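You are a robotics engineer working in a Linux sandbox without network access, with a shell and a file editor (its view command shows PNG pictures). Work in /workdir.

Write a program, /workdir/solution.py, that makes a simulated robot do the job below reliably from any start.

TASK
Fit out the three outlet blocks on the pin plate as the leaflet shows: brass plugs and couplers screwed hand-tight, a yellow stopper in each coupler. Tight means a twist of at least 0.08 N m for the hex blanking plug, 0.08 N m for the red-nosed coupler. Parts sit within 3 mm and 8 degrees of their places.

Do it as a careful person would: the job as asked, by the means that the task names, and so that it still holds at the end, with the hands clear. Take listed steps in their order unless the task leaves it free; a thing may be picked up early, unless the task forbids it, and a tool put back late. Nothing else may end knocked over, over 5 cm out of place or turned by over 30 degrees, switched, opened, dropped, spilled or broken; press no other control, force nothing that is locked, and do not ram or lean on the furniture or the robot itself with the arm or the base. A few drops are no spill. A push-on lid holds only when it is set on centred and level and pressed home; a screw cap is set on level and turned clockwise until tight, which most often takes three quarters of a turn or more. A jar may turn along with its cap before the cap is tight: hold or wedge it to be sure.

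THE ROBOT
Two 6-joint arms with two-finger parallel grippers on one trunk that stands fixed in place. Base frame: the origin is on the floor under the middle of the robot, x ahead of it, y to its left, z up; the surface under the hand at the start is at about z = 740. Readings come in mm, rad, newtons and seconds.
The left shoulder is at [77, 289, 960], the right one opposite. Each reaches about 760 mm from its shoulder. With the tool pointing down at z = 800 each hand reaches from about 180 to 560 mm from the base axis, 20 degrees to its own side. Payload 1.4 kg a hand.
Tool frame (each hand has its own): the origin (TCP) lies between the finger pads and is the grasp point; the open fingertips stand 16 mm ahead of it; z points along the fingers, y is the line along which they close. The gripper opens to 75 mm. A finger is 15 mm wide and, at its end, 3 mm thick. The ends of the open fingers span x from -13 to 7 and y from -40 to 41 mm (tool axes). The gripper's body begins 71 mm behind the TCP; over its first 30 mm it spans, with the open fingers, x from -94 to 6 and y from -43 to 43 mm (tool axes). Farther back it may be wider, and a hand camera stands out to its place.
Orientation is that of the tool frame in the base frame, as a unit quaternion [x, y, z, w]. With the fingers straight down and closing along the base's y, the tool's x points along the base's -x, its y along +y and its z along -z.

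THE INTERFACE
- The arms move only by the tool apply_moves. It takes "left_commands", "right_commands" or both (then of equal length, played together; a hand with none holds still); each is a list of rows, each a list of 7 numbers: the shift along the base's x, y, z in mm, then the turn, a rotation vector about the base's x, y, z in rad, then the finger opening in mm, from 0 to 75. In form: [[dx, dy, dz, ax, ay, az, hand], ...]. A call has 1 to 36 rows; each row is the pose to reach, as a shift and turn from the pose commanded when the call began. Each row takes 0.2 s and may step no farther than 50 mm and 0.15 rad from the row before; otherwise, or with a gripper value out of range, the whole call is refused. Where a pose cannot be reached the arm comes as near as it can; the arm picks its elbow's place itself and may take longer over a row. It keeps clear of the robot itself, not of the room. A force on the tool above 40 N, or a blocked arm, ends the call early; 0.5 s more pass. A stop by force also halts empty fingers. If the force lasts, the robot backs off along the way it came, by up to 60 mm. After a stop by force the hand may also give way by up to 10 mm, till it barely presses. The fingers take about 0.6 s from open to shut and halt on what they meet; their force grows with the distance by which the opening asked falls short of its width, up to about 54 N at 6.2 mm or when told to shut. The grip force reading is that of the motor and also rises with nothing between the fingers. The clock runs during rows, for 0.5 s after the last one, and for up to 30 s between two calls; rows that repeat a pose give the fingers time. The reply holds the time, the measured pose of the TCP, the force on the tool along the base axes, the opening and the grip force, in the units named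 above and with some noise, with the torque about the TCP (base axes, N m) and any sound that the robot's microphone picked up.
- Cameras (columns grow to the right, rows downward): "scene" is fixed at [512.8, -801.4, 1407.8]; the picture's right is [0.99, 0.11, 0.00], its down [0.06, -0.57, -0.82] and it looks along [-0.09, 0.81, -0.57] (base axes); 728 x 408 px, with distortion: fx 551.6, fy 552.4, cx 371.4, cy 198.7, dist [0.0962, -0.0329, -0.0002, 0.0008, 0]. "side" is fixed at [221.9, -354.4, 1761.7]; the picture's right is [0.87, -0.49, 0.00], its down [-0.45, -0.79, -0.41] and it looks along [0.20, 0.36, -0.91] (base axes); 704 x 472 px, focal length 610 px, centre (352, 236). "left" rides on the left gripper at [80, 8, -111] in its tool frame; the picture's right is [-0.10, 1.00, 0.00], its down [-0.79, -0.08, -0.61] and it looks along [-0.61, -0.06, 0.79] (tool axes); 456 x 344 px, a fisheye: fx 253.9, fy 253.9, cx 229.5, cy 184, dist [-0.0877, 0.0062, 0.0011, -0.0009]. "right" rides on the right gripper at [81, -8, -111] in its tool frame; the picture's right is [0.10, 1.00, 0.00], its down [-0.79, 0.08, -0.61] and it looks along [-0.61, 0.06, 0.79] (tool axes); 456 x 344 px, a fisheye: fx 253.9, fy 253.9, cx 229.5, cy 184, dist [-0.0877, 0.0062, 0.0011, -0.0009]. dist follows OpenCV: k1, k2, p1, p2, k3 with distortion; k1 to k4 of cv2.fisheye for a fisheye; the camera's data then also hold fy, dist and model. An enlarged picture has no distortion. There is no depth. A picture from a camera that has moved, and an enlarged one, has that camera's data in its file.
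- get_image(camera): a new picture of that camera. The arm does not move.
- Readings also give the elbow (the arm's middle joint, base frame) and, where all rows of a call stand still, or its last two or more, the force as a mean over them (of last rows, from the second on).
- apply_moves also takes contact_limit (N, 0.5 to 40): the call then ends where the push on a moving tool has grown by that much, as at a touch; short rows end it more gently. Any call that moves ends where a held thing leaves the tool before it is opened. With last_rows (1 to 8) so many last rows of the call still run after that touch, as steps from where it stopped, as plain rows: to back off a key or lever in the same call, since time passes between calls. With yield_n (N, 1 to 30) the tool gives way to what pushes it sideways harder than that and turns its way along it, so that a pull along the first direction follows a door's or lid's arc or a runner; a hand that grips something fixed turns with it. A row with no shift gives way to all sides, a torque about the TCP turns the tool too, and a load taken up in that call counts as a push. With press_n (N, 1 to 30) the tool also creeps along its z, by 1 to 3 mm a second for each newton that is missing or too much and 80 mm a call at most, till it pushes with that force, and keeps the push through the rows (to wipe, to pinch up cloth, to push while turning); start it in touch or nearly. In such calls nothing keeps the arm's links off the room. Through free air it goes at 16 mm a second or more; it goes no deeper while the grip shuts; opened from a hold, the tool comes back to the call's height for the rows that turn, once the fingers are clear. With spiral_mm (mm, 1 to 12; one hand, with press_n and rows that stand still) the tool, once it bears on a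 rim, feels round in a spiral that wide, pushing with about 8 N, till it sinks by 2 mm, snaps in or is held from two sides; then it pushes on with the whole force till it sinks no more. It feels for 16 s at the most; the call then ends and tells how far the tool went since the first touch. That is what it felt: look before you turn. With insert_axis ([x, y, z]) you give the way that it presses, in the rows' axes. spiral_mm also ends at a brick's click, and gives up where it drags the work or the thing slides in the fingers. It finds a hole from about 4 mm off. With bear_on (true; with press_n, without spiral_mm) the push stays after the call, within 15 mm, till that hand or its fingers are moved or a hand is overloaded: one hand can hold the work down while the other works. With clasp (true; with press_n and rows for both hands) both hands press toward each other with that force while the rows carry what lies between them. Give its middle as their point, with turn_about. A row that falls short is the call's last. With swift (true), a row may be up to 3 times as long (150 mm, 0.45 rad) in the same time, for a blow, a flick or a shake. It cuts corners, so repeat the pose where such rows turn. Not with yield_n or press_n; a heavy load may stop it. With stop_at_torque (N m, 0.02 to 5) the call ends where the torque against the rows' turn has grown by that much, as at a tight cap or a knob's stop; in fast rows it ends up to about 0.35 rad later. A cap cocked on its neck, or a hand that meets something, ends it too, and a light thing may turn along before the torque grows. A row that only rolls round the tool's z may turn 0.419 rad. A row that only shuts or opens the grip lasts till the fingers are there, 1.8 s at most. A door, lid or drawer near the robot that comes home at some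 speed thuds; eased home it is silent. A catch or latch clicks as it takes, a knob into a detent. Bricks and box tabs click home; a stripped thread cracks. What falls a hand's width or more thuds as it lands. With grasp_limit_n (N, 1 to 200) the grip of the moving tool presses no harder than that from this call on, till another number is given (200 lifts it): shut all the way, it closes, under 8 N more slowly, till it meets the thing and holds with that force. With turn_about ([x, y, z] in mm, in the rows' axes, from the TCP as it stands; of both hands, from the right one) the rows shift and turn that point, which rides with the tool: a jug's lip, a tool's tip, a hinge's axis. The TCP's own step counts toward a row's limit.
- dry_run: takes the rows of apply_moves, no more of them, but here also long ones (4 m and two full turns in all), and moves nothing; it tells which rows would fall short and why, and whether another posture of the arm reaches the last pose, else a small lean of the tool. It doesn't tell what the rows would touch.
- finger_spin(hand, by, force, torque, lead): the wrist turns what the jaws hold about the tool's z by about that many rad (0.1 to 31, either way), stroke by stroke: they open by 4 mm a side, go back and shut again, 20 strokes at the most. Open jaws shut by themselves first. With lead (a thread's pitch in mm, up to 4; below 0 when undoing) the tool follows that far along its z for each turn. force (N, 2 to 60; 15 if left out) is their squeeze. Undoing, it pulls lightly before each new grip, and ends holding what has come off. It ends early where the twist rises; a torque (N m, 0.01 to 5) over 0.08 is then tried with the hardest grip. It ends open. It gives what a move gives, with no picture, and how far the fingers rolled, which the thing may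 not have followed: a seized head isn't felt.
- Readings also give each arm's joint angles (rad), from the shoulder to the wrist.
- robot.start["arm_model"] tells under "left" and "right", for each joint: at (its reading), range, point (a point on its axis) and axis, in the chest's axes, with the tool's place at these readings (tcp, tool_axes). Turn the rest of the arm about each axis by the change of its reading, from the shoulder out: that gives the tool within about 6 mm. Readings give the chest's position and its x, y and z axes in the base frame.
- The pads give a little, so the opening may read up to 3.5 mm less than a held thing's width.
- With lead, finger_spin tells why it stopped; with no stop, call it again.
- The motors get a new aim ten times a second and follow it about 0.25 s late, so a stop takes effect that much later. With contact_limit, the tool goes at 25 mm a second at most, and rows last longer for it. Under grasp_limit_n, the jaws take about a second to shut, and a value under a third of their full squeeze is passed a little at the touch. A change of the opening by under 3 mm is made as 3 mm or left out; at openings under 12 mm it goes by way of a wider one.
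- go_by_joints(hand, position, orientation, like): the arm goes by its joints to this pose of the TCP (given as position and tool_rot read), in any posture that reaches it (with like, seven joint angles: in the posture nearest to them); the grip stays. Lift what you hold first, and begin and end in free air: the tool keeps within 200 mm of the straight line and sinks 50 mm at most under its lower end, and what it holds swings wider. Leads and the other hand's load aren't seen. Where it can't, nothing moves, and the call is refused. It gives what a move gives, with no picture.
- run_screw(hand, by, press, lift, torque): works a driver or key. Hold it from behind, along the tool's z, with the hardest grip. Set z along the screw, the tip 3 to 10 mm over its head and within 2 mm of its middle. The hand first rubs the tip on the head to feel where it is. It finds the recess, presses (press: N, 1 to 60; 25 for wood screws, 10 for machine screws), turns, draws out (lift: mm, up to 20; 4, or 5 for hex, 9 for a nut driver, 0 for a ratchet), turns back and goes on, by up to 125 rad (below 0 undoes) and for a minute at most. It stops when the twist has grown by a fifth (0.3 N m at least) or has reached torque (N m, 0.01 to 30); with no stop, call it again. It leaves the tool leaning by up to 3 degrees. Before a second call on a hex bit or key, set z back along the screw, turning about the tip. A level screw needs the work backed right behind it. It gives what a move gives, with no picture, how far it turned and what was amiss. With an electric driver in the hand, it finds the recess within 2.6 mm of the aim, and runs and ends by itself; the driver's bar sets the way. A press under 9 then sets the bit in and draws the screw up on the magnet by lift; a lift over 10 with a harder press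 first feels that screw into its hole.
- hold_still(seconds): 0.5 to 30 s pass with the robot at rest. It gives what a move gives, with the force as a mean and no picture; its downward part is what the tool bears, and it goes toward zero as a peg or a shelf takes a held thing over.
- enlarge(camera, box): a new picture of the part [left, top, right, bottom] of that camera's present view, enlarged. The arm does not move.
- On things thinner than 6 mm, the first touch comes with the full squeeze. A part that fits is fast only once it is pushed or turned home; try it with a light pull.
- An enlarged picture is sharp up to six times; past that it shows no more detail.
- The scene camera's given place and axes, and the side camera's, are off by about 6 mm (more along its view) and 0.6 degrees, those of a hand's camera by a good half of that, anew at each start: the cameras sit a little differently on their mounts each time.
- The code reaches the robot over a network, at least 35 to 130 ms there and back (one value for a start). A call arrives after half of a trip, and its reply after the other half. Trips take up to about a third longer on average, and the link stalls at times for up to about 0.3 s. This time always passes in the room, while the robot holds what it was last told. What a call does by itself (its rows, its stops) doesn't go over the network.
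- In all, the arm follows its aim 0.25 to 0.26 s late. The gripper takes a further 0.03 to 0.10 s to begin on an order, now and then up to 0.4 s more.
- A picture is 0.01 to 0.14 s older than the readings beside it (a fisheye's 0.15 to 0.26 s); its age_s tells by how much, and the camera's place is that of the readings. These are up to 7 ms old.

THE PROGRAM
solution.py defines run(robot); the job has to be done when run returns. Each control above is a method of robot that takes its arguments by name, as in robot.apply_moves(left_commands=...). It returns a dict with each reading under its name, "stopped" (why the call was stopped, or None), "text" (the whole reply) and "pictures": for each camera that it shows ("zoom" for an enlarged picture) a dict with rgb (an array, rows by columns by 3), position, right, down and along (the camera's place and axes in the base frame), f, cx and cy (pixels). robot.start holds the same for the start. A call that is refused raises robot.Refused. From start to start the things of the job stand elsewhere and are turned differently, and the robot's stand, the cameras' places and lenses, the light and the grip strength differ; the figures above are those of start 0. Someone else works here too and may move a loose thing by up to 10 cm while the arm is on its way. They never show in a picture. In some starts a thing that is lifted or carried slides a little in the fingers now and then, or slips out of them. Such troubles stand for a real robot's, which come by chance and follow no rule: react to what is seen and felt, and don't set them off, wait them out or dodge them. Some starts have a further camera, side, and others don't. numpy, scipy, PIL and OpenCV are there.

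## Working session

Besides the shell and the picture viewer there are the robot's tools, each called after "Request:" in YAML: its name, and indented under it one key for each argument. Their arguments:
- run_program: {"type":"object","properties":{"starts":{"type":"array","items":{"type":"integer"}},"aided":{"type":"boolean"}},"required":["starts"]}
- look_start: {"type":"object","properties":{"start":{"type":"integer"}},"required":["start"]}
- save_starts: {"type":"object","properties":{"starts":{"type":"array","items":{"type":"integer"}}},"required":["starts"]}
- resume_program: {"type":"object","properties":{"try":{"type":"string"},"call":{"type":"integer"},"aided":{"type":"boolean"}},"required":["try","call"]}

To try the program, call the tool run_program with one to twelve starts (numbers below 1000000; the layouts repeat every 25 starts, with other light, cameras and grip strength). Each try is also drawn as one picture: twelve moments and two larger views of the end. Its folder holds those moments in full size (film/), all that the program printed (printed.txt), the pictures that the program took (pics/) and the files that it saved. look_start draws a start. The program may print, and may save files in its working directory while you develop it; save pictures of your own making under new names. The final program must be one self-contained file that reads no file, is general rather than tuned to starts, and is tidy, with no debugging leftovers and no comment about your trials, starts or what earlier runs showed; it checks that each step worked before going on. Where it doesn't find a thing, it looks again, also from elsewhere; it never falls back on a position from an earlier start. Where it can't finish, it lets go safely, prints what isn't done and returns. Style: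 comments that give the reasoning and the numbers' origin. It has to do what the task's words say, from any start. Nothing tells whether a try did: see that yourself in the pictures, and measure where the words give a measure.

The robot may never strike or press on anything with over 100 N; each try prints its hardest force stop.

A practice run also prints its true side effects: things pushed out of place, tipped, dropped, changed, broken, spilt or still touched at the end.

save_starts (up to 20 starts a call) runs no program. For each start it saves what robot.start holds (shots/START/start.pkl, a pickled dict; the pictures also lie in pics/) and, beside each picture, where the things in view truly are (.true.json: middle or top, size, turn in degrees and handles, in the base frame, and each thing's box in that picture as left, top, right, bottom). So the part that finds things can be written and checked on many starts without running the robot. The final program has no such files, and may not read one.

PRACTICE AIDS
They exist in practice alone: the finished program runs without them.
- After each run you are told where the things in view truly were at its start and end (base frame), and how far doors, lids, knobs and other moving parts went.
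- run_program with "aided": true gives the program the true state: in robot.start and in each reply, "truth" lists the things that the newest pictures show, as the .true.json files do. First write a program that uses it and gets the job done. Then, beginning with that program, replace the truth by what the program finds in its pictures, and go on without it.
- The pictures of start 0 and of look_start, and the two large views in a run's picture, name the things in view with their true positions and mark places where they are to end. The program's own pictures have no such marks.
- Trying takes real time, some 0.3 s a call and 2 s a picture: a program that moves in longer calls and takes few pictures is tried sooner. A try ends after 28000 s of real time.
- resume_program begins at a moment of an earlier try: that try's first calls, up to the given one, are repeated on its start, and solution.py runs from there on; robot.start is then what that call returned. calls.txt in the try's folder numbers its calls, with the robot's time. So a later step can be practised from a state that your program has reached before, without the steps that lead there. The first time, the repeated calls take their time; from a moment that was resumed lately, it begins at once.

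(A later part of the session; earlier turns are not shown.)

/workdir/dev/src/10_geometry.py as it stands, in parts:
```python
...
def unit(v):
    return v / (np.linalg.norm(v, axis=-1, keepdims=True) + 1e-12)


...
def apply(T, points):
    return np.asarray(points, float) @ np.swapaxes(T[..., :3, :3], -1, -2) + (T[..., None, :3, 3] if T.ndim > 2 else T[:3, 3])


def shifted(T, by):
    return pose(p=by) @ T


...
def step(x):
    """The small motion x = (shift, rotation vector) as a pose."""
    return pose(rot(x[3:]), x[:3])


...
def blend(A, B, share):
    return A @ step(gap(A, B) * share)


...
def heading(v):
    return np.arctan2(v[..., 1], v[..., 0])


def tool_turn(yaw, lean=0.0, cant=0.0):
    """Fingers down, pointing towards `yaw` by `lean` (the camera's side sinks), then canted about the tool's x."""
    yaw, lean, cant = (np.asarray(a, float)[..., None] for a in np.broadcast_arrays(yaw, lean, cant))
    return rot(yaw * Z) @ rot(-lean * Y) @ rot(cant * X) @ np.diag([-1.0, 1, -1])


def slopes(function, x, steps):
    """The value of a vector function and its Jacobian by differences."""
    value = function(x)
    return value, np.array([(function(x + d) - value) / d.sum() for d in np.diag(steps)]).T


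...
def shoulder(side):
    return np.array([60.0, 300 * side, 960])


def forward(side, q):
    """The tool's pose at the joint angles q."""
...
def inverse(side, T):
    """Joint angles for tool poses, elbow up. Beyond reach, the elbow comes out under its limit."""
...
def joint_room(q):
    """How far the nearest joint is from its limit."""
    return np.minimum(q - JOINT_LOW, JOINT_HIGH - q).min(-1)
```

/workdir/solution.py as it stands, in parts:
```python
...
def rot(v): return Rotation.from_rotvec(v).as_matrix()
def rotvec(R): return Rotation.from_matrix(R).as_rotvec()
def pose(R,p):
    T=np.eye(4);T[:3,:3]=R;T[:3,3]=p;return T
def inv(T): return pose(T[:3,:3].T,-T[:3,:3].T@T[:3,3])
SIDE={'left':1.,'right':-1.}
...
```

```bash
cd /workdir/dev/src; cat > 20_pictures.py <<'E'


# ---------------------------------------------------------------- pictures and edge fitting
# Colours are handled as logarithms: the step between two materials is then the same under any exposure or cast.

def shade(rgb):
    return np.log(np.asarray(rgb, np.float32) + 8)


class Picture:
    """One picture of a hand camera, with the camera's pose `eye` in the frame in which things are sought."""

    RIM = 0.89  # the fisheye's image circle, in focal lengths

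    def __init__(self, data, eye):
        self.rgb = np.ascontiguousarray(data["rgb"], np.uint8)
        self.size = np.array(self.rgb.shape[1::-1])
        self.focal = np.array([data["f"], data.get("fy", data["f"])], float)
        self.centre = np.array([data["cx"], data["cy"]]) - 0.5  # given from a pixel's corner, used from its middle
        self.warp = np.r_[data["dist"][3::-1], 1] if data.get("model") == "fisheye" else None
        self.eye = eye
        self.shades = shade(cv2.GaussianBlur(self.rgb.astype(np.float32), (0, 0), 0.6))
        self.clear = np.ones(self.rgb.shape[:2], np.uint8)
        self.clear[[0, 1, -2, -1]] = self.clear[:, [0, 1, -2, -1]] = 0
        if self.warp is not None:
            v, u = np.indices(self.clear.shape)
            self.clear[np.hypot(u - self.centre[0], v - self.centre[1]) > self.RIM * self.focal[0]] = 0

    def pixels(self, points):
        """Where points, given in the camera's frame, show."""
        if self.warp is None:
            return points[..., :2] / np.maximum(points[..., 2:], 1e-2) * self.focal + self.centre
        aside = np.hypot(points[..., 0], points[..., 1]) + 1e-9
        angle = np.minimum(np.arctan2(aside, points[..., 2]), 1.5)
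        return points[..., :2] * (angle * np.polyval(self.warp, angle ** 2) / aside)[..., None] * self.focal + self.centre

    def project(self, points):
        return self.pixels((points - self.eye[:3, 3]) @ self.eye[:3, :3])

    def rays(self, pixels):
        flat = (np.asarray(pixels, float) - self.centre) / self.focal
        if self.warp is not None:
            angle = bent = np.linalg.norm(flat, axis=-1, keepdims=True) + 1e-9
            for _ in range(8):
                angle = bent / np.polyval(self.warp, angle ** 2)
            flat = flat * np.tan(angle) / bent
        return unit(np.concatenate([flat, np.ones_like(flat[..., :1])], -1)) @ self.eye[:3, :3].T

    def at_height(self, pixels, z):
        rays = self.rays(pixels)
        return self.eye[:3, 3] + rays * (z - self.eye[2, 3]) / np.minimum(rays[..., 2:], -1e-3)

    def scale(self, point):
        """Pixels per mm at a point."""
        return self.focal[0] / np.linalg.norm(point - self.eye[:3, 3])

    def hide(self, points):
        """Leaves out what the convex body with these points (camera's frame) covers."""
        outline = cv2.convexHull(np.clip(self.pixels(points[points[:, 2] > 5]), -3000, 3000).astype(np.int32))
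        cv2.fillConvexPoly(self.clear, outline, 0)

    def sees(self, pixels):
        return sample(self.clear, pixels, cv2.INTER_NEAREST, cv2.BORDER_CONSTANT) > 0


def sample(image, pixels, method=cv2.INTER_LINEAR, border=cv2.BORDER_REPLICATE):
    flat = np.clip(pixels, -1e4, 1e4).astype(np.float32).reshape(-1, 2)
    padded = np.concatenate([flat, np.zeros((1024 - len(flat) % 1024, 2), np.float32)]).reshape(-1, 1024, 2)
    values = cv2.remap(image, padded, None, method, borderMode=border)
    return values.reshape(-1, *image.shape[2:])[:len(flat)].reshape(pixels.shape[:-1] + image.shape[2:])


# A model's edges are rows of: a point, the edge's direction, a direction that points outwards, and the step in
# shade from inside to outside. A step of zero stands for any step, as round a shiny thing.

def edges(points, along, outwards, colour_step=(0, 0, 0)):
    return np.concatenate(np.broadcast_arrays(np.atleast_2d(points), along, outwards, colour_step), -1).astype(float)


def line_edges(a, b, outwards, spacing, colour_step=(0, 0, 0)):
    a, b = np.asarray(a, float), np.asarray(b, float)
    count = max(2, int(np.linalg.norm(b - a) / spacing))
    return edges(a + (b - a) * (np.arange(count)[:, None] + 0.5) / count, unit(b - a), outwards, colour_step)


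def ring(angles):
    return np.stack([np.cos(angles), np.sin(angles), 0 * angles], -1)


def circle_edges(centre, radius, count, colour_step=(0, 0, 0)):
    outwards = ring(np.arange(count) * 2 * np.pi / count)
    return edges(centre + radius * outwards, np.cross(Z, outwards), outwards, colour_step)


def moved_edges(T, rows):
    R = T[:3, :3].T
    return np.c_[apply(T, rows[:, :3]), rows[:, 3:6] @ R, rows[:, 6:9] @ R, rows[:, 9:]]


def across(picture, rows):
    """The pixels of edges given in the camera's frame, and their outward normals in the picture."""
    pixels = picture.pixels(rows[..., :3])
    along = picture.pixels(rows[..., :3] + 0.1 * rows[..., 3:6]) - pixels
    outwards = picture.pixels(rows[..., :3] + 0.1 * rows[..., 6:9]) - pixels
    normals = unit(along[..., ::-1] * [1, -1])
    return pixels, normals * np.where((normals * outwards).sum(-1, keepdims=True) < 0, -1, 1)


# Shadows change brightness alone, so it counts for a quarter of a change in hue.
HUE = np.eye(3, dtype=np.float32) - 0.25
SHINY_STEP = 0.10  # the weakest step round a metal part that is well above the grain of wood and camera


def find_edges(picture, pixels, normals, colour_steps, reach):
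    """Seeks each edge up to `reach` pixels along its normal. Gives which were found and how far off."""
    offsets = np.arange(-reach - 2, reach + 2.1, 0.5)
    lines = pixels[:, None] + offsets[:, None] * normals[:, None]
    shades = sample(picture.shades, lines)
    change = shades[:, 6:] - shades[:, :-6]
    wanted = colour_steps @ HUE
    size = np.linalg.norm(wanted, axis=1, keepdims=True)
    alike = ((change @ HUE) * unit(wanted)[:, None]).sum(2)
    coloured = np.minimum(alike / (size + 1e-6), 1.5) * (alike > 0.7 * np.linalg.norm(change @ HUE, axis=2))
    shiny = np.sqrt(np.linalg.norm(change, axis=2) / SHINY_STEP) * 0.35
    strength = np.where(size > 0, coloured, shiny) * picture.sees(lines[:, 3:-3])
    best = (strength * (1 - 0.3 * (offsets[3:-3] / reach) ** 2)).argmax(1)
    row = np.arange(len(best))
    found = (strength[row, best] > 0.35) & (best > 1) & (best < strength.shape[1] - 2)
    # The fine place is the centre of the slope in plain intensity; in the logarithm it lies to the dark side.
    near = np.clip(best[:, None] + np.arange(-1, 8), 0, len(offsets) - 1)
    values = np.exp(shades[row[:, None], near])
    rise = values[:, -2:].mean(1) - values[:, :2].mean(1)
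    weights = np.maximum((np.diff(values, axis=1) * rise[:, None]).sum(2), 0) ** 2 + 1e-9
    return found, ((offsets[near[:, :-1]] + 0.25) * weights).sum(1) / weights.sum(1)


class Fit:
    """Lays a model's edges on the pictures.

    `outline(eye)` gives the edges that show from a point in the model's frame. The model starts at the pose `guess`;
    the columns of `freedom` are the motions (see `step`) open to it, each of one standard deviation. `reaches` are
    the search widths in pixels, from coarse to fine. The result is `pose`, its `spread` (a covariance), and the `count`
    and `share` of the edges in view that lie on one in the picture.
    """

    def __init__(self, pictures, outline, guess, freedom, reaches, noise=0.5):
        u = np.zeros(freedom.shape[1])
        for reach in reaches:
            self.pose = guess @ step(freedom @ u)
            matches, in_view = [], 0
            for picture in pictures:
                seen_from = inv(picture.eye) @ self.pose
                rows = outline(inv(seen_from)[:3, 3])
                pixels, normals = across(picture, moved_edges(seen_from, rows))
                visible = picture.sees(pixels) & (apply(seen_from, rows[:, :3])[:, 2] > 20)
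                rows, pixels, normals = rows[visible], pixels[visible], normals[visible]
                found, offsets = find_edges(picture, pixels, normals, rows[:, 9:], reach)
                matches.append((picture, inv(picture.eye) @ guess, rows[found, :3],
                                (pixels + offsets[:, None] * normals)[found], normals[found]))
                in_view += len(rows)

            def misses(u):
                motion = step(freedom @ u)
                return np.concatenate([((picture.pixels(apply(T @ motion, points)) - targets) * normals).sum(1)
                                       for picture, T, points, targets, normals in matches])

            miss, J = slopes(misses, u, np.full(len(u), 1e-3))
            sigma, change = max(noise, (reach - 1.5) / 3), np.zeros(len(u))
            for width in (2 * sigma, 1.4 * sigma, sigma, sigma, sigma, sigma):
                weights = 1 / (1 + ((miss + J @ change) / width) ** 2) ** 2 / width ** 2
                information = J.T @ (J * weights[:, None]) + np.eye(len(u))
                change = -np.linalg.solve(information, J.T @ (weights * miss) + u)
            u, miss = u + change, miss + J @ change
        self.pose = guess @ step(freedom @ u)
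        self.spread = freedom @ np.linalg.solve(information, freedom.T)
        self.surprise = np.linalg.norm(u)
        self.count = int((np.abs(miss) < 2 * noise).sum())
        self.share = self.count / max(in_view, 1)
E
cat > 30_bench.py <<'E'


# ---------------------------------------------------------------- the bench
# All work is done in the board's frame: the origin is under the middle of the green board, x points from the plate's
# yellow stripe across the plate, z is the height over the floor. The sizes were measured in enlarged pictures.

TABLE_TOP, BOARD_TOP, RACK_TOP, PLATE_TOP = 740.0, 752.0, 758.0, 764.0
BOARD = (-150, 150, -330, 330)  # x from, x to, y from, y to
RACK = (-115, 115, -310, -150)
PLATE = (-13.3, 96.7, -135, 135)
STRIPE = (-11.1, -2.1, -130, 130)
RACK_HOLES = [(np.array([x, y, RACK_TOP]), radius) for x, radius in ((-85, 6.3), (0, 8.75), (85, 8.5))
              for y in (-175, -230, -285)]
SEATS = [pose(p=(49.9, y, PLATE_TOP)) for y in (-85, 0, 85)]  # where the blocks go: between the two pins of a pair

GREEN, WOOD, PALE_WOOD, SLATE, YELLOW, METAL, HOLLOW = shade(
    [[135, 148, 118], [205, 155, 90], [225, 185, 125], [72, 78, 84], [235, 195, 50], [200, 195, 185], [45, 42, 38]])


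def slab_edges(extent, low, high, eye, spacing, colour_step, rounding=(0, 0)):
    """A slab's outline: the lower edge of the sides that face the eye, else the upper. Rounding draws them in."""
    x0, x1, y0, y1 = extent
    corners = np.array([[x0, y0, 0], [x1, y0, 0], [x1, y1, 0], [x0, y1, 0]], float)
    rows = []
    for a, b in zip(corners, np.roll(corners, -1, 0)):
        outwards = np.cross(unit(b - a), Z)
        z, inset = (low, rounding[0]) if (eye - a) @ outwards > 0 else (high, rounding[1])
        side = line_edges(a + z * Z, b + z * Z, outwards, spacing, colour_step)
        normal = unit(np.cross(b - a, eye - side[0, :3]))
        side[:, :3] -= inset * normal * np.sign(normal @ outwards)
        rows.append(side)
    return np.concatenate(rows)


def bench_edges(eye):
    rows = [slab_edges(BOARD, TABLE_TOP, BOARD_TOP, eye, 8, WOOD - GREEN),
            slab_edges(RACK, BOARD_TOP, RACK_TOP, eye, 6, GREEN - PALE_WOOD, (0.5, -0.2)),
            slab_edges(PLATE, BOARD_TOP, PLATE_TOP, eye, 5, GREEN - SLATE, (1.2, 0.45)),
            slab_edges(STRIPE, PLATE_TOP + 0.2, PLATE_TOP + 0.2, eye, 4, SLATE - YELLOW)]
    for centre, radius in RACK_HOLES:
        # Only the near rim of a hole borders on the green below it; the far one borders on its wall.
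        rim = circle_edges(centre, radius, 14, PALE_WOOD - GREEN + 0.5)
        rows.append(rim[rim[:, 6:9] @ unit(eye - centre) > 0])
    return np.concatenate(rows)


def yellowness(shades):
    return np.minimum(shades[..., 0], shades[..., 1]) - shades[..., 2]


def board_guesses(picture):
    """Poses of the board, in the picture's frame, that put its stripe on a long yellow streak with slate beside it."""
    blur = cv2.GaussianBlur(picture.shades, (0, 0), 6)
    streaks = (yellowness(picture.shades) > yellowness(blur) + 0.25) & (picture.clear > 0)
    count, labels, stats, _ = cv2.connectedComponentsWithStats(streaks.astype(np.uint8))
    for label in 1 + np.argsort(-stats[1:, cv2.CC_STAT_AREA])[:4]:
        points = picture.at_height(np.argwhere(labels == label)[:, ::-1], PLATE_TOP)
        middle = points.mean(0)
        along = np.linalg.svd(points - middle, full_matrices=False)[2][0]
        length = np.ptp(points @ along)
        if not 80 < length < 340:
            continue
        middle = middle + along * (np.max((points - middle) @ along) - length / 2)
        inwards = min((np.cross(along, Z), np.cross(Z, along)),
                      key=lambda way: np.median(sample(picture.shades, picture.project(points + 25 * way))))
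        spare = max(0, STRIPE[3] - length / 2)
        for slide in np.unique([-spare, 0, spare]):
            yield pose(rot(heading(inwards) * Z), (middle + slide * along) * [1, 1, 0]) @ pose(p=-np.mean(STRIPE[:2]) * X)
E
cat > 40_arm.py <<'E'


# ---------------------------------------------------------------- an arm

OPEN = 75.0
# A finger's sections from tip to root: z, x from, x to, thickness (tool axes).
FINGER = np.array([[16, -8, 3, 3], [-5, -30, 6, 9], [-45, -70, 7, 32], [-71, -94, 7, 32]], float)
BODY = np.array([[x, y, z] for x in (-94, 7) for y in (-45, 45) for z in (-60, -101)], float)


def finger_points(opening, side, grow=0.0):
    return np.array([[x, side * (opening / 2 + y), z + grow] for z, x0, x1, thick in FINGER
                     for x in (x0 - grow, x1 + grow) for y in (-grow, thick + grow)])


def with_midpoints(points):
    """A convex body's corners and points between them, since a fisheye bends its edges."""
    return ((points[:, None] + points[None]) / 2).reshape(-1, 3)


class Arm:
    """Moves one arm in the board's frame.

    The readings are the motors'. A Kalman filter, fed by the hand camera's pictures of the bench, keeps what
    separates them from the truth: an offset per joint, the place of the arm's foot, and a rest that belongs to
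    the present posture and fades as the arm moves on.
    """

    DOUBT = np.r_[np.array([2, 3, 4, 4, 3, 3]) * DEG, 30, 30, 20, 0.7 * DEG, 0.7 * DEG, 3 * DEG]
    REST = np.r_[1.0, 1.0, 0.7, 0.25 * DEG, 0.25 * DEG, 0.2 * DEG]
    # Friction leaves each joint this far behind its aim.
    FRICTION = np.array([0.12, 0.55, 0.40, 0.32, 0.38, 0.42]) * DEG

    def __init__(self, robot, hand):
        self.robot, self.hand, self.side = robot, hand, SIDE[hand]
        self.q = None
        self.read(robot.start)
        lens = robot.start["pictures"][hand]
        axes = Rotation.from_matrix(np.c_[lens["right"], lens["down"], lens["along"]]).as_matrix()
        self.mount = inv(forward(self.side, self.q)) @ pose(axes, lens["position"])
        self.wide = Picture(lens, np.eye(4))
        self.foot = np.eye(4)
        self.errors = np.zeros(18)
        self.doubt = np.diag(np.r_[self.DOUBT, self.REST] ** 2)
        self.aim, self.grip = self.q.copy(), OPEN
        self.sag, self.way = np.zeros(6), np.zeros(6)

    # ---- where it is

    def read(self, reply):
        last = self.q
        turn = Rotation.from_quat(reply[self.hand + "_tool_rot"]).as_matrix()
        self.q = inverse(self.side, pose(turn, reply[self.hand + "_position"]))
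        self.opening = reply[self.hand + "_grip_width"]
        self.force = np.array(reply.get(self.hand + "_mean force", reply[self.hand + "_ft_force"]))
        self.torque = np.array(reply[self.hand + "_ft_torque"])
        if last is not None:
            kept = np.exp(-np.abs(self.q - last).sum() / 0.8 - 0.03)
            fade = np.r_[np.ones(12), np.full(6, kept)]
            self.errors *= fade
            self.doubt = self.doubt * np.outer(fade, fade) + np.diag(np.r_[np.zeros(12), (1 - kept ** 2) * self.REST ** 2])
        return reply

    def mounting(self, errors):
        pivot = pose(p=shoulder(self.side))
        return self.foot @ pivot @ step(errors[6:12]) @ inv(pivot)

    def tool_at(self, q, errors=None):
        errors = self.errors if errors is None else errors
        return self.mounting(errors) @ forward(self.side, q + errors[:6]) @ step(errors[12:])

    @property
    def tool(self):
        return self.tool_at(self.q)

    def joints_for(self, T):
        return inverse(self.side, inv(self.mounting(self.errors)) @ T @ inv(step(self.errors[12:]))) - self.errors[:6]

    # ---- looking

    def picture(self, box=None):
        if box is None:
            data = self.robot.get_image(camera=self.hand)["pictures"][self.hand]
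        else:
            data = self.robot.enlarge(camera=self.hand, box=box)["pictures"]["zoom"]
        return Picture(data, self.tool @ self.mount)

    def masked(self, picture):
        for body in (BODY, finger_points(self.opening, 1, 2), finger_points(self.opening, -1, 2)):
            picture.hide(apply(inv(self.mount), with_midpoints(body)))
        return picture

    def enlarged(self, point, radius):
        """An enlarged picture of a ball round a point, or None if that is out of view."""
        self.wide.eye = self.tool @ self.mount
        centre = self.wide.project(point)
        half = max(radius * self.wide.scale(point), 38)  # a smaller box would be enlarged beyond sharpness
        if not self.wide.sees(centre):
            return None
        box = np.r_[np.maximum(centre - half, 0), np.minimum(centre + half, self.wide.size)]
        return self.picture(box.round().astype(int).tolist())

    def locate(self, pictures, outline=bench_edges):
        """Corrects the tool's pose, and the pictures' with it, by the bench's edges in them."""
        eye = self.tool @ self.mount
        J = slopes(lambda errors: gap(eye, self.tool_at(self.q, errors) @ self.mount), self.errors, np.full(18, 1e-4))[1]
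        prior = J @ self.doubt @ J.T
        # The bench is fitted in the expected camera's frame, so its motion there is the camera's, reversed.
        for picture in pictures:
            picture.eye = np.eye(4)
        pixels = 3 * np.sqrt(np.trace(prior[:3, :3]) + 200 ** 2 * np.trace(prior[3:, 3:])) * pictures[0].focal[0] / 200
        reaches = [reach for reach in (30, 18, 10) if reach < 1.3 * pixels] + [6, 4, 3]
        fit = Fit(pictures, lambda point: moved_edges(inv(eye), outline(apply(eye, point))), np.eye(4),
                  np.linalg.cholesky(prior), reaches)
        good = fit.count >= 40 and fit.share > 0.4
        if good:
            gain = self.doubt @ J.T @ np.linalg.inv(prior)
            self.errors = self.errors + gain @ gap(fit.pose, np.eye(4))
            self.doubt = self.doubt - gain @ (prior - fit.spread) @ gain.T + np.diag(np.r_[np.zeros(12), self.REST / 6] ** 2)
        for picture in pictures:
            picture.eye = self.tool @ self.mount
        self.fit = fit
        return good

    def look(self):
        picture = self.masked(self.picture())
        return picture if self.locate([picture]) else None

    def find_board(self):
        picture = self.masked(self.picture())
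        # A camera that is 6 degrees off still looks at the board, so the doubt is a turn about it as well as a shift.
        fits = []
        for board in list(board_guesses(picture)):
            eye = inv(board) @ self.tool @ self.mount
            view = Picture.__new__(Picture)
            view.__dict__.update(picture.__dict__, eye=np.eye(4))
            fit = Fit([view], lambda point: moved_edges(inv(eye), bench_edges(apply(eye, point))), np.eye(4),
                      np.diag(np.r_[20, 20, 20, np.full(3, 4 * DEG)]), (30, 24, 18, 12, 8, 5, 3, 3))
            fits.append((fit.count, fit.share, eye @ inv(fit.pose)))
        if not fits:
            return False
        count, share, eye = max(fits, key=lambda fit: fit[0])
        if count < 120 or share < 0.55:
            return False
        # First the foot is set so that the tool is roughly right; the filter then shares out what is left.
        tool, read = eye @ inv(self.mount), forward(self.side, self.q)
        turn = rot(heading((tool[:3, :3] @ read[:3, :3].T)[:, 0]) * Z)
        self.foot = pose(turn, (tool[:3, 3] - turn @ read[:3, 3]) * [1, 1, 0])
        for _ in range(4):
            now = self.tool
            J = slopes(lambda errors: gap(now, self.tool_at(self.q, errors)), self.errors, np.full(18, 1e-4))[1]
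            gain = self.doubt @ J.T @ np.linalg.inv(J @ self.doubt @ J.T)
            self.errors = gain @ (gap(now, tool) + J @ self.errors)
        self.doubt = self.doubt - 0.995 * gain @ J @ self.doubt
        return self.locate([picture])

    # ---- moving

    def send(self, aims, **options):
        """Plays joint aims as rows. Gives whether the call ran to its end."""
        start = forward(self.side, self.aim)
        rows = []
        for aim in aims:
            T = forward(self.side, aim)
            rows.append([*(T[:3, 3] - start[:3, 3]), *rotvec(T[:3, :3] @ start[:3, :3].T), self.grip])
        self.reply = self.read(self.robot.apply_moves(**{self.hand + "_commands": np.round(rows, 4).tolist()}, **options))
        self.aim = np.array(aims[-1])
        return self.reply["stopped"] is None

    def follow(self, path, rest=2, **options):
        """Runs through joint angles, each joint led by what friction and load keep it behind."""
        aims, last = [], self.q
        for q in path:
            self.way = np.where(np.abs(q - last) > 0.02 * DEG, np.sign(q - last), self.way)
            aims.append(q + self.sag + self.way * self.FRICTION)
            last = q
        aims += aims[-1:] * rest
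        for first in range(0, len(aims), 36):
            if not self.send(aims[first:first + 36], **options):
                return False
        return True

    def paced(self, path_at, speed):
        """Samples a path of joint angles over 0..1 into rows, easing in and out. Speed is in mm a row."""
        poses = [forward(self.side, path_at(share)) for share in np.linspace(0, 1, 9)]
        gaps = np.array([gap(a, b) for a, b in zip(poses, poses[1:])])
        length = 8 * np.maximum(np.linalg.norm(gaps[:, :3], axis=1), 330 * np.linalg.norm(gaps[:, 3:], axis=1)).max()
        count = int(np.ceil(1.3 * length / speed)) + 1
        t = np.arange(1, count + 1) / count
        return [path_at(share) for share in t - 0.3 * np.sin(2 * np.pi * t) / (2 * np.pi)]

    def swing(self, q, speed=40):
        start = self.q
        return self.follow(self.paced(lambda share: start + share * (q - start), speed))

    def line(self, T, speed=15, **options):
        start = self.tool
        return self.follow(self.paced(lambda share: self.joints_for(blend(start, T, share)), speed), **options)

    def settle(self, T, within=0.5, tries=6):
        """Trims the joints' aims till the tool reads within `within` mm of T, and a third as many degrees."""
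        for _ in range(tries):
            off = gap(self.tool, T)
            if np.linalg.norm(off[:3]) < within and np.linalg.norm(off[3:]) < within * 0.8 * DEG:
                return True
            short = self.joints_for(T) - self.q
            way = np.where(np.abs(short) * [450, 450, 350, 240, 170, 60] > within * 0.4, np.sign(short), 0)
            # A joint that has to turn back stays put until its aim has crossed the friction on both sides.
            aim = self.aim + np.abs(way) * short + (way != 0) * (way - self.way) * 0.85 * self.FRICTION
            self.way = np.where(way != 0, way, self.way)
            self.send([aim, aim, aim])
        return False
E
cd /workdir; cat > dev/build.py <<'E'
import sys,glob
parts=sorted(glob.glob('/workdir/dev/src/*.py'))
s=''.join(open(p).read() for p in parts)
for extra in sys.argv[1:]: s+='\n\n'+open(extra).read()
open('/workdir/solution.py','w').write(s)
compile(s,'solution.py','exec')
E
cat > dev/lib.py <<'E'
import glob,pickle,json,sys
exec(compile(''.join(open(p).read() for p in sorted(glob.glob('/workdir/dev/src/*.py'))),'/workdir/dev/all.py','exec'))
open('/workdir/dev/all.py','w').write(''.join(open(p).read() for p in sorted(glob.glob('/workdir/dev/src/*.py'))))
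np.set_printoptions(precision=2,suppress=True,linewidth=190)
def truth(s):
    T={}
    for f in glob.glob(f'/workdir/shots/{s}/pics/*.true.json'):
        for t in json.load(open(f))['things']: T[(t['name'],tuple(t['centre']))]=t
    return list(T.values())
def board_of(s): return np.array([t['centre'] for t in truth(s) if 'board' in t['name']][0])*[1,1,0]
class Still:
    class Refused(Exception): pass
    def __init__(s,n): s.start=pickle.load(open(f'/workdir/shots/{n}/start.pkl','rb'))
    def get_image(s,camera): return s.start
def save(name,ims,n=3):
    h=max(i.shape[0] for i in ims);w=max(i.shape[1] for i in ims)
    M=np.zeros((h*((len(ims)+n-1)//n),w*min(n,len(ims)),3),np.uint8)
    for k,i in enumerate(ims): M[h*(k//n):h*(k//n)+i.shape[0],w*(k%n):w*(k%n)+i.shape[1]]=i
    cv2.imwrite(name,M[...,::-1])
def dots(im,uv,c=(255,0,0),r=0):
    for u in np.atleast_2d(uv):
        if np.isfinite(u).all() and np.abs(u).max()<5000: cv2.circle(im,(int(round(u[0])),int(round(u[1]))),r,c,-1)
    return im
E
cat > dev/t1.py <<'E'
exec(open('/workdir/dev/lib.py').read())
import time
for s in range(25):
    o=[]
    for h in SIDE:
        a=Arm(Still(s),h);t=time.time();ok=a.find_board()
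        if ok:
            R=forward(a.side,a.q);T=shifted(a.tool,board_of(s))
            o.append(f'{h} y={R[1,3]-board_of(s)[1]:.0f} {a.fit.count} {a.fit.share:.2f} {(T-R)[:3,3].round()} {np.degrees(rotvec(T[:3,:3]@R[:3,:3].T)).round()}')
        else: o.append(f'{h} y={forward(a.side,a.q)[1,3]-board_of(s)[1]:.0f} FAIL')
    print(s,' | '.join(o))
E
python3 dev/t1.py
```

```text
0 left y=69 481 0.76 [ 2. -1. -1.] [ 1. -1.  3.] | right y=-506 351 0.74 [ -2. -24.   8.] [-4. -3. -2.]
1 left y=18 455 0.82 [-2. 11.  4.] [1. 2. 1.] | right y=-245 470 0.80 [ 5. -9. -1.] [-2.  1.  0.]
2 left y=111 465 0.75 [-1. -3. -1.] [-1. -1.  3.] | right y=-155 438 0.72 [-4.  5. -2.] [-0.  0. -3.]
3 left y=97 390 0.69 [ 1. 12.  6.] [ 2.  0. -2.] | right y=-202 480 0.76 [-4. -0.  7.] [-2. -1.  0.]
4 left y=150 288 0.58 [-13. -14.  10.] [ 0. -2.  2.] | right y=-132 507 0.86 [-2.  5. -3.] [ 0. -2. -1.]
5 left y=53 381 0.69 [-7. -7.  1.] [-1. -4.  3.] | right y=-564 326 0.71 [  7. -15.  10.] [-2.  0.  3.]
6 left y=85 FAIL | right y=-515 331 0.66 [ -5. -14.  15.] [-0. -3.  0.]
7 left y=119 461 0.79 [ 2.  7. -0.] [3. 2. 4.] | right y=-473 402 0.73 [-6. -7.  9.] [ 1. -2. -1.]
8 left y=158 382 0.67 [ 1. -2.  2.] [-0.  1.  1.] | right y=-136 527 0.89 [ 5. -7. -2.] [-4. -1. -0.]
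9 left y=68 325 0.68 [-4.  0.  2.] [ 0. -0. -5.] | right y=-515 307 0.71 [-5. -5. 12.] [-2.  3.  4.]
10 left y=89 469 0.76 [-7.  2.  3.] [-1.  2. -1.] | right y=-553 365 0.77 [-1. -5.  7.] [1. 4. 0.]
11 left y=102 437 0.72 [-3. -6.  3.] [-5.  0. -1.] | right y=-202 481 0.88 [ 7. -7. -0.] [-3.  2. -4.]
12 left y=106 380 0.70 [-8. -5.  4.] [ 1. -0. -2.] | right y=-236 511 0.86 [-4.  1.  8.] [-0. -1.  3.]
13 left y=42 498 0.77 [0. 6. 0.] [ 1. -1.  4.] | right y=-196 508 0.86 [-0. -2. -3.] [-3. -3. -2.]
14 left y=41 397 0.80 [0. 8. 4.] [0. 1. 1.] | right y=-536 307 0.62 [-11. -13.   7.] [-0. -3.  1.]
15 left y=33 382 0.72 [ 4. 10. 10.] [ 1.  1. -0.] | right y=-234 511 0.85 [-3. -3.  1.] [-2.  1.  0.]
16 left y=63 512 0.82 [-1.  2. -4.] [ 2. -0.  1.] | right y=-203 523 0.85 [ 4. -0. -7.] [1. 1. 1.]
17 left y=108 FAIL | right y=-172 513 0.83 [ 1.  1. -1.] [-0. -1. -4.]
18 left y=103 330 0.67 [-4.  1.  3.] [-1.  1. -1.] | right y=-174 341 0.76 [ 2. -9. -3.] [-4.  3.  1.]
19 left y=121 475 0.78 [ -1. -10.  -2.] [-0. -4. -1.] | right y=-148 507 0.84 [-5.  7.  0.] [ 2. -2. -1.]
20 left y=117 439 0.70 [-4.  4.  3.] [ 1.  1. -2.] | right y=-136 464 0.79 [ 9. -4. -6.] [-3. -0. -1.]
21 left y=133 FAIL | right y=-164 496 0.83 [1. 1. 1.] [-1.  1.  2.]
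22 left y=120 432 0.72 [ 1. -3.  2.] [-0.  1.  5.] | right y=-189 530 0.85 [-5.  9.  7.] [ 2. -3.  1.]
23 left y=54 519 0.84 [-1.  5.  7.] [1. 3. 3.] | right y=-532 412 0.73 [ 1. -7. 10.] [-0.  2.  3.]
24 left y=136 383 0.68 [ 0. -0. -3.] [ 2. -1.  1.] | right y=-105 479 0.80 [ 1. -5.  1.] [-3.  1.  5.]
```

```bash
cd /workdir; cat > dev/t2.py <<'E'
exec(open('/workdir/dev/lib.py').read())
ims=[]
for s in (6,17,21):
    a=Arm(Still(s),'left');p=a.masked(a.picture());im=p.rgb.copy();im[p.clear==0]//=2
    for board in list(board_guesses(p)):
        eye = inv(board) @ a.tool @ a.mount
        view = Picture.__new__(Picture)
        view.__dict__.update(p.__dict__, eye=np.eye(4))
        fit = Fit([view], lambda point: moved_edges(inv(eye), bench_edges(apply(eye, point))), np.eye(4),np.diag(np.r_[20, 20, 20, np.full(3, 4 * DEG)]), (30, 24, 18, 12, 8, 5, 3, 3))
        print(s,board[:3,3]-board_of(s),np.degrees(heading(board[:3,0])),fit.count,fit.share)
        view.eye=eye@inv(fit.pose);dots(im,view.project(bench_edges(view.eye[:3,3])[:,:3]))
    ims.append(im)
save('/tmp/a.png',ims)
E
python3 dev/t2.py
```

```text
6 [ -4.95 107.11   0.  ] -0.032690610811346395 261 0.5038610038610039
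6 [-4.97 58.28  0.  ] -0.032690610811346395 264 0.5047801147227533
6 [-5.    9.46  0.  ] -0.032690610811346395 260 0.497131931166348
17 [  9.9 137.9   0. ] -2.4825711330880615 177 0.3504950495049505
17 [ 6.45 58.36  0.  ] -2.4825711330880615 196 0.3769230769230769
17 [  3.   -21.18   0.  ] -2.4825711330880615 302 0.5307557117750439
17 [  1.98 -33.26   0.  ] -2.3848269148634706 301 0.5289982425307557
17 [ -0.8  -99.96   0.  ] -2.3848269148634706 303 0.5334507042253521
17 [  -3.57 -166.67    0.  ] -2.3848269148634706 135 0.265748031496063
21 [  4.85 -27.42   0.  ] -0.7900698669543726 280 0.5100182149362478
21 [  3.97 -91.05   0.  ] -0.7900698669543726 289 0.5264116575591985
21 [   3.1  -154.69    0.  ] -0.7900698669543726 143 0.275
21 [ 10.45 161.72   0.  ] -1.4762968211212661 171 0.37748344370860926
21 [ 8.14 72.09  0.  ] -1.4762968211212661 221 0.4100185528756957
21 [  5.83 -17.54   0.  ] -1.4762968211212661 284 0.517304189435337
```

View /tmp/a.png

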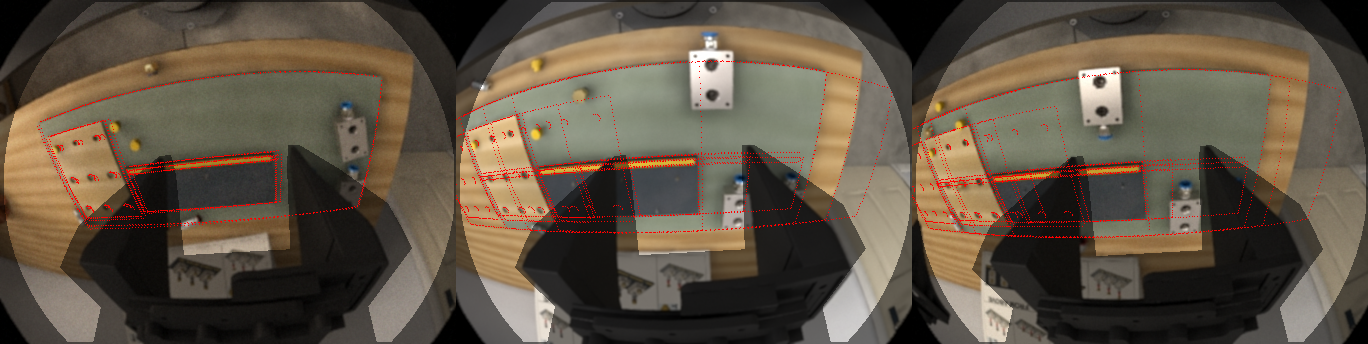

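```bash
cd /workdir; ls dev dev/src; sed -i 's/found = (strength\[row, best\] > 0.35)/found = (strength[row, best] > 0.22)/; s/SHINY_STEP) \* 0.35/SHINY_STEP) * 0.22/' dev/src/20_pictures.py; sed -i 's/if count < 120 or share < 0.55/if count < 120 or share < 0.5/' dev/src/40_arm.py; python3 dev/t1.py | awk '{print $1,$2,$4,$5}' | tr '\n' ';'
cat > dev/hooks.py <<'E'
import pickle, time
LOG = open('log.txt', 'w')
T0 = time.time()
def log(*a):
    np.set_printoptions(precision=2, suppress=True, linewidth=200)
    print(*[f'{x:.2f}' if isinstance(x, float) else x for x in a], file=LOG, flush=True)
def keep(r): return {k: v for k, v in r.items() if k not in ('text', 'truth', 'pictures')}
E
cat > dev/e1.py <<'E'
def run(robot):
    L, R = Arm(robot, 'left'), Arm(robot, 'right')
    tr = {t['name']: t for t in robot.start['truth']}
    board = np.array(tr['outlet parts board']['centre']) * [1, 1, 0]
    L.swing(inverse(1, pose(tool_turn(0), [250, 450, 1000])))
    R.swing(inverse(-1, pose(tool_turn(0), [330, -150, 960])))
    log('board', R.find_board(), R.fit.count, R.fit.share)
    for p, a in (((-20, -120, 900), (.5, .2)), ((0, -200, 880), (-.8, .1)), ((20, -60, 860), (1.3, .3)), ((30, -60, 840), (0, .3))):
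        T = pose(tool_turn(*a), p)
        R.swing(R.joints_for(T)); before = R.tool
        log('arrive', gap(T, before)[:3], np.degrees(R.aim - R.q), R.way)
        log(' look', R.look() is not None, R.fit.count, R.fit.share, gap(before, R.tool)[:3], np.degrees(gap(before, R.tool)[3:]))
    for d in [(0,0,0),(0,1,0),(0,2,0),(0,3,0),(0,2,0),(0,1,0),(0,0,0),(0,-2,0),(0,2,0),(1,2,0),(2,2,0),(1,2,0),(-1,2,0),(-1,2,2),(-1,2,0),(-1,2,-3),(5,-5,-13),(5,-5,-23),(5,-5,0)]:
        G = shifted(T, d); out = []
        if np.linalg.norm(gap(R.tool, G)[:3]) > 4: R.line(G); out.append((R.tool - G)[:3, 3])
        for i in range(6):
            if R.settle(G, .4, 1): break
            out.append((R.tool - G)[:3, 3])
        before = R.tool; R.look()
        log(d, *[o.round(1) for o in out], '| seen', (R.tool - before)[:3, 3], np.degrees(R.aim - R.q))
    # parts, close up
    shots = []
    for name in ('hex', 'red', 'yellow'):
        for t in [t for t in robot.start['truth'] if t['name'].startswith(name)]:
            c = np.array(t['centre']) - board
            for a in ((-.3, .45), (.9, .3)):
                T = pose(tool_turn(*a), c) @ pose(p=(0, 0, -45))
                if joint_room(R.joints_for(T)) < .1 or c[0] > 150: continue
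                R.swing(R.joints_for(shifted(T, (0, 0, 40)))); R.line(T); ok = R.look()
                z = R.enlarged(c, 26)
                if z is not None and ok: shots.append((t, c, z.rgb, z.focal, z.centre, z.eye))
                R.line(shifted(T, (0, 0, 40)))
    pickle.dump(shots, open('parts.pkl', 'wb'))
    # the gripper side on to the scene camera
    sc = robot.start['pictures']['scene']; G = []
    P = np.array([380, -330, 930.]); v = unit(P - sc['position'])
    for axis in 'yx':
        if axis == 'y': y = v; x = -unit(np.cross(v, Z)); z = np.cross(x, y)
        else:
            y = unit(np.cross(Z, v)); x = -v; z = np.cross(x, y)
            if z[2] > 0: y, z = -y, -z
        T = pose(np.c_[x, y, z], P - board)
        log('side view', joint_room(R.joints_for(T)))
        if joint_room(R.joints_for(T)) < 0: continue
        R.grip = 0 if axis == 'y' else 20
        R.swing(R.joints_for(T)); R.settle(T)
        for c, half in ((apply(R.tool, [-10, 0, -60]), 62), (apply(R.tool, [-10, 0, -10]), 34)):
            d = c + board - sc['position']; u = sc['cx'] + sc['f'] * (d @ sc['right']) / (d @ sc['along']); w = sc['cy'] + sc['f'] * (d @ sc['down']) / (d @ sc['along'])
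            box = np.clip([u - half * 1.5, w - half, u + half * 1.5, w + half], 0, [728, 408, 728, 408]).astype(int).tolist()
            G.append((shifted(R.tool, board), R.opening, robot.enlarge(camera='scene', box=box)['pictures']['zoom']))
    pickle.dump(G, open('grip.pkl', 'wb'))
E
python3 dev/build.py dev/hooks.py dev/e1.py
```

```text
dev:
a1.py
a10.py
a2.py
a3.py
a4.py
a5.py
a6.py
a7.py
a8.py
a9.py
all.py
build.py
k.py
kin0.py
lib.py
m0.py
mont.py
src
t1.py
t2.py
tab.py
v0.py

dev/src:
10_geometry.py
20_pictures.py
30_bench.py
40_arm.py
0 left 533 0.84;1 left 453 0.82;2 left 520 0.83;3 left 439 0.77;4 left 344 0.69;5 left 418 0.75;6 left 379 0.72;7 left 505 0.86;8 left 446 0.78;9 left 361 0.76;10 left 543 0.88;11 left 498 0.82;12 left 410 0.75;13 left 536 0.83;14 left 380 0.78;15 left 446 0.84;16 left 536 0.85;17 left 392 0.69;18 left 372 0.76;19 left 516 0.85;20 left 510 0.82;21 left 367 0.67;22 left 502 0.83;23 left 537 0.87;24 left 438 0.77;
```

Request:
run_program:
  starts: [0]
  aided: true

```text
start 0: the program crashed; ended at 243 s after 195 calls; force stops 0; side effects: none; picture: runs/008_start0/film.png
truly, at the start (base frame, mm): twin-port outlet block middle [468.0, 235.0, 765.0], turned 0.0 degrees; yellow dust stopper middle [225.0, -190.0, 749.0], turned -95.0 degrees; twin-port outlet block middle [468.0, 322.0, 765.0], turned 0.0 degrees; yellow dust stopper middle [310.0, -195.0, 761.0], turned -90.0 degrees; twin-port outlet block middle [267.0, 216.0, 765.0], turned 33.0 degrees; yellow dust stopper middle [310.0, -250.0, 761.0], turned -90.0 degrees; hex blanking plug middle [544.0, -7.0, 763.0], turned 80.0 degrees; red-nosed coupler middle [551.0, -169.0, 760.0], turned 86.0 degrees; hex blanking plug middle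 [532.0, -111.0, 763.0], turned 153.0 degrees; red-nosed coupler middle [480.0, -195.0, 777.0], turned -90.0 degrees; hex blanking plug middle [395.0, -250.0, 763.0], turned -90.0 degrees; red-nosed coupler middle [527.0, -251.0, 762.0], turned -11.0 degrees; outlet parts board middle [395.0, 35.0, 749.0], turned -90.0 degrees; pin plate middle [437.0, 35.0, 762.0], turned -90.0 degrees; outlet block leaflet middle [730.0, 12.0, 873.0], turned -83.0 degrees
truly, at the end (base frame, mm): twin-port outlet block middle [468.0, 235.0, 765.0], turned 0.0 degrees; yellow dust stopper middle [225.0, -190.0, 749.0], turned -95.0 degrees; twin-port outlet block middle [468.0, 322.0, 765.0], turned 0.0 degrees; yellow dust stopper middle [310.0, -195.0, 761.0], turned -90.0 degrees; twin-port outlet block middle [267.0, 216.0, 765.0], turned 33.0 degrees; yellow dust stopper middle [310.0, -250.0, 761.0], turned -90.0 degrees; hex blanking plug middle [544.0, -7.0, 763.0], turned 80.0 degrees; red-nosed coupler middle [551.0, -169.0, 760.0], turned 86.0 degrees; hex blanking plug middle [532.0, -111.0, 763.0], turned 153.0 degrees; red-nosed coupler middle [480.0, -195.0, 777.0], turned -90.0 degrees; hex blanking plug middle [395.0, -250.0, 763.0], turned -90.0 degrees; red-nosed coupler middle [527.0, -251.0, 762.0], turned -11.0 degrees; outlet parts board middle [395.0, 35.0, 749.0], turned -90.0 degrees; pin plate middle [437.0, 35.0, 762.0], turned -90.0 degrees
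Traceback (most recent call last):
  File "solution.py", line 633, in run
    R.swing(R.joints_for(shifted(T, (0, 0, 40)))); R.line(T); ok = R.look()
                                                   ~~~~~~^^^
  File "solution.py", line 579, in line
    return self.follow(self.paced(lambda share: self.joints_for(blend(start, T, share)), speed), **options)
           ~~~~~~~~~~~^^^^^^^^^^^^^^^^^^^^^^^^^^^^^^^^^^^^^^^^^^^^^^^^^^^^^^^^^^^^^^^^^^^^^^^^^^^^^^^^^^^^^
  File "solution.py", line 560, in follow
    if not self.send(aims[first:first + 36], **options):
           ~~~~~~~~~^^^^^^^^^^^^^^^^^^^^^^^^^^^^^^^^^^^
  File "solution.py", line 547, in send
    self.reply = self.read(self.robot.apply_moves(**{self.hand + "_commands": np.round(rows, 4).tolist()}, **options))
                           ~~~~~~~~~~~~~~~~~~~~~~^^^^^^^^^^^^^^^^^^^^^^^^^^^^^^^^^^^^^^^^^^^^^^^^^^^^^^^^^^^^^^^^^^^^
Refused: row 1 steps farther than a row can; nothing moved
```

```bash
cd /workdir; R=$(ls -d runs/* | tail -1); cat $R/log.txt
```

```text
board True 548 0.90
arrive [-2.15 -0.4   0.65] [ 0.27  0.51 -0.4   0.21 -0.19 -0.43] [ 1.  1. -1. -1. -1. -1.]
 look True 447 0.87 [4.52 4.62 1.03] [-0.09 -0.    0.06]
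arrive [ 0.28 -1.83  2.11] [-0.09  0.4   0.11  0.33  0.23  0.2 ] [-1.  1.  1.  1.  1.  1.]
 look True 316 0.84 [ 0.48  0.4  -0.46] [ 0.16  0.03 -0.33]
arrive [-1.17 -1.38 -1.23] [ 0.21  1.   -0.86  0.32 -0.27 -0.18] [ 1.  1. -1. -1. -1. -1.]
 look True 303 0.80 [-0.62  1.27  0.63] [ 0.03 -0.1   0.07]
arrive [-1.92  1.21 -0.39] [ 0.1   0.55 -0.25  0.08  0.3   0.2 ] [ 1.  1. -1. -1.  1.  1.]
 look True 408 0.87 [-1.18 -2.31  0.24] [ 0.    0.1  -0.03]
(0, 0, 0) [-0.3 -1.7  0.5] [-3.  -0.9 -4.5] [ 1.3 -0.1  2.6] [-0.4  1.2 -0.3] [-0.6 -0.3 -2.9] [-1.2  0.   0.2] | seen [ 0.4  -0.69 -0.47] [ 0.08 -0.46 -1.05  0.6   0.26 -0.06]
(0, 1, 0) [1.  0.  0.8] [-0.7  0.7 -0.4] [1.1 0.2 0.3] [ 0.  -0.1  1.6] [-0.9 -0.4  0.1] [0.5 0.8 2.2] | seen [-0.48  0.46  0.2 ] [-0.15  0.81 -0.62  0.3  -0.46 -0.39]
(0, 2, 0) [0.3 1.1 0.1] [ 0.2 -0.5 -0.2] [-0.8 -0.2 -0.2] [ 1.5 -0.8 -0. ] [-0.8  0.9  0.2] [1.7 1.1 0.2] | seen [-0.15  0.2   0.13] [-0.03  0.68 -0.43  0.21 -0.11 -0.22]
(0, 3, 0) [-1.6 -1.  -0.1] [1.  0.1 0.4] [-2.4 -1.4 -3.4] [ 0.9  0.2 -1.9] [-0.7 -0.9 -0.6] [0.7 1.  1.8] | seen [ 0.59 -0.83  0.16] [-0.1   0.19 -0.36  0.21 -0.43 -0.4 ]
(0, 2, 0) [ 0.2  0.2 -0.3] [-0.5  0.3  2. ] [-0.   0.6  1.7] [-0.2  0.3  0.3] [ 0.1 -0.1 -0.1] | seen [-0.32  0.32 -0.01] [-0.17  0.73 -0.47  0.25 -0.16 -0.2 ]
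(0, 1, 0) [ 1.4 -0.1  0. ] [-1.3  0.7 -3.4] [ 0.2 -0.3  1.3] [-0.2  0.5 -0.8] [ 0.4 -0.5 -0.7] [-1.3  0.1  0.2] | seen [-0.13  0.16 -0.2 ] [-0.26 -0.84 -0.04 -0.1  -0.18 -0.31]
(0, 0, 0) [ 0.8 -0.1 -0.6] [ 0.4 -0.7  0.6] [0.7 0.2 0.2] [-3.2 -1.5 -3.4] [-0.  -0.2  0.3] [3.1 1.6 4. ] | seen [-0.51  0.46  0.21] [-0.15  0.2   0.04 -0.05 -0.49  0.01]
(0, -2, 0) [-1.5 -0.8 -2.7] [0.7 0.9 2.5] [1.2 0.1 0.2] [-1.3 -1.   0.1] [2.1 1.3 0.2] [-0.7 -0.8 -1. ] [0.1 0.7 1. ] | seen [ 0.59 -0.82 -0.2 ] [ 0.03 -0.53 -0.22  0.25  0.14  0.16]
(0, 2, 0) [ 0.9 -0.2  1.6] [-1.1  1.3 -2. ] [ 0.5 -0.8 -2. ] [-2.4 -1.  -2.4] [3.3 2.6 3.8] [-2.2 -2.5 -2.5] [ 0.6 -0.   1.6] | seen [ 0.65 -0.89  0.11] [ 0.05 -0.06  0.24 -0.36 -0.01 -0.31]
(1, 2, 0) [0.9 1.  1.6] [0.2 0.1 0.9] [-0.8 -0.5  0.1] [-0.   0.6 -2.1] [ 0.  -1.8 -0.1] [-0.6  0.1 -1.5] | seen [ 0.26 -0.16 -0.01] [ 0.19 -0.64 -0.   -0.05  0.15  0.3 ]
(2, 2, 0) [-1.8  0.  -1.5] [0.4 0.6 2.5] [ 1.   0.7 -0.3] [ 0.3 -0.   0.4] [ 0.6 -0.4 -0.2] [-1.8  1.   0.6] | seen [ 0.25 -1.01 -0.14] [ 0.08  0.5  -0.74  0.45 -0.17  0.39]
(1, 2, 0) [1.2 0.8 0.3] [-0.1  0.6 -0.5] [-1.8 -1.5 -1.2] [ 0.5 -0.2 -0.3] [-0.   2.   1.5] [ 0.9 -0.9 -1.3] | seen [-0.89  1.24  0.1 ] [-0.16 -0.72  0.04  0.15  0.32 -0.5 ]
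(-1, 2, 0) [-2.9 -2.1 -1.8] [2.4 2.4 2.5] [-0.5 -1.  -1.2] [ 1.4 -0.   3.2] [-1.5  0.1 -1.7] [ 1.  -0.5  2.6] | seen [-0.36  0.32  0.27] [-0.09  0.37 -0.09 -0.2   0.36 -0.28]
(-1, 2, 2) [ 0.3  0.6 -1.4] [ 0.2 -1.1 -1.8] [-0.3  1.2  1.7] [0.5 0.6 1.7] [1.  0.9 1.5] [-1.5 -1.8 -4.2] | seen [-0.11  0.4  -0.05] [-0.13 -0.57  0.02  0.06 -0.2  -0.26]
(-1, 2, 0) [-0.9  0.8  1.6] [-0.1  0.1 -1.6] [-0.8 -1.2 -1. ] [ 0.3 -0.3  1.5] [ 0.6 -0.9  0.8] [0.4 1.3 0.3] | seen [ 1.17 -1.44  0.02] [ 0.01 -0.23 -0.19  0.03 -0.36 -0.21]
(-1, 2, -3) [ 1.8 -0.2  2.2] [-0.8 -1.7 -3.2] [2.  0.9 3.3] [ 0.2  0.3 -0.7] [-0.6 -0.6 -2.5] [-1.1  0.  -0.4] | seen [ 0.25 -0.87 -0.17] [ 0.18 -0.65 -0.44  0.37  0.08 -0.22]
(5, -5, -13) [-0.8  0.7 -0.3] [-0.9  0.3 -0.5] [ 1.8 -0.2  0.3] [-2.7 -0.1 -4.4] [-0.6 -0.6 -0.8] [0.5 0.  0.1] [0.1 0.  0.2] | seen [-0.35  0.64 -0.13] [-0.03 -0.86  0.04 -0.05  0.23  0.43]
(5, -5, -23) [0.6 0.7 2.1] [-0.2 -0.3 -0.9] [ 0.1  0.8 -1.2] [ 0.1 -1.2 -0.9] [ 1.9  1.8 -0.6] [-1.5 -0.8 -1.1] [ 1.   0.1 -0.6] | seen [-0.25  0.48  0.09] [-0.06 -0.82 -0.29  0.42  0.32  0.33]
(5, -5, 0) [-0.7 -0.3 -4.3] [ 0.2 -0.6  1.8] [0.7 0.2 1.5] [-1.1 -1.  -2.6] [0.  0.8 1.1] [ 1.1 -0.3  1.5] [-0.3  0.4  1. ] | seen [-0.17  0.39  0.13] [ 0.04  0.39  0.28 -0.24 -0.02 -0.05]
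```

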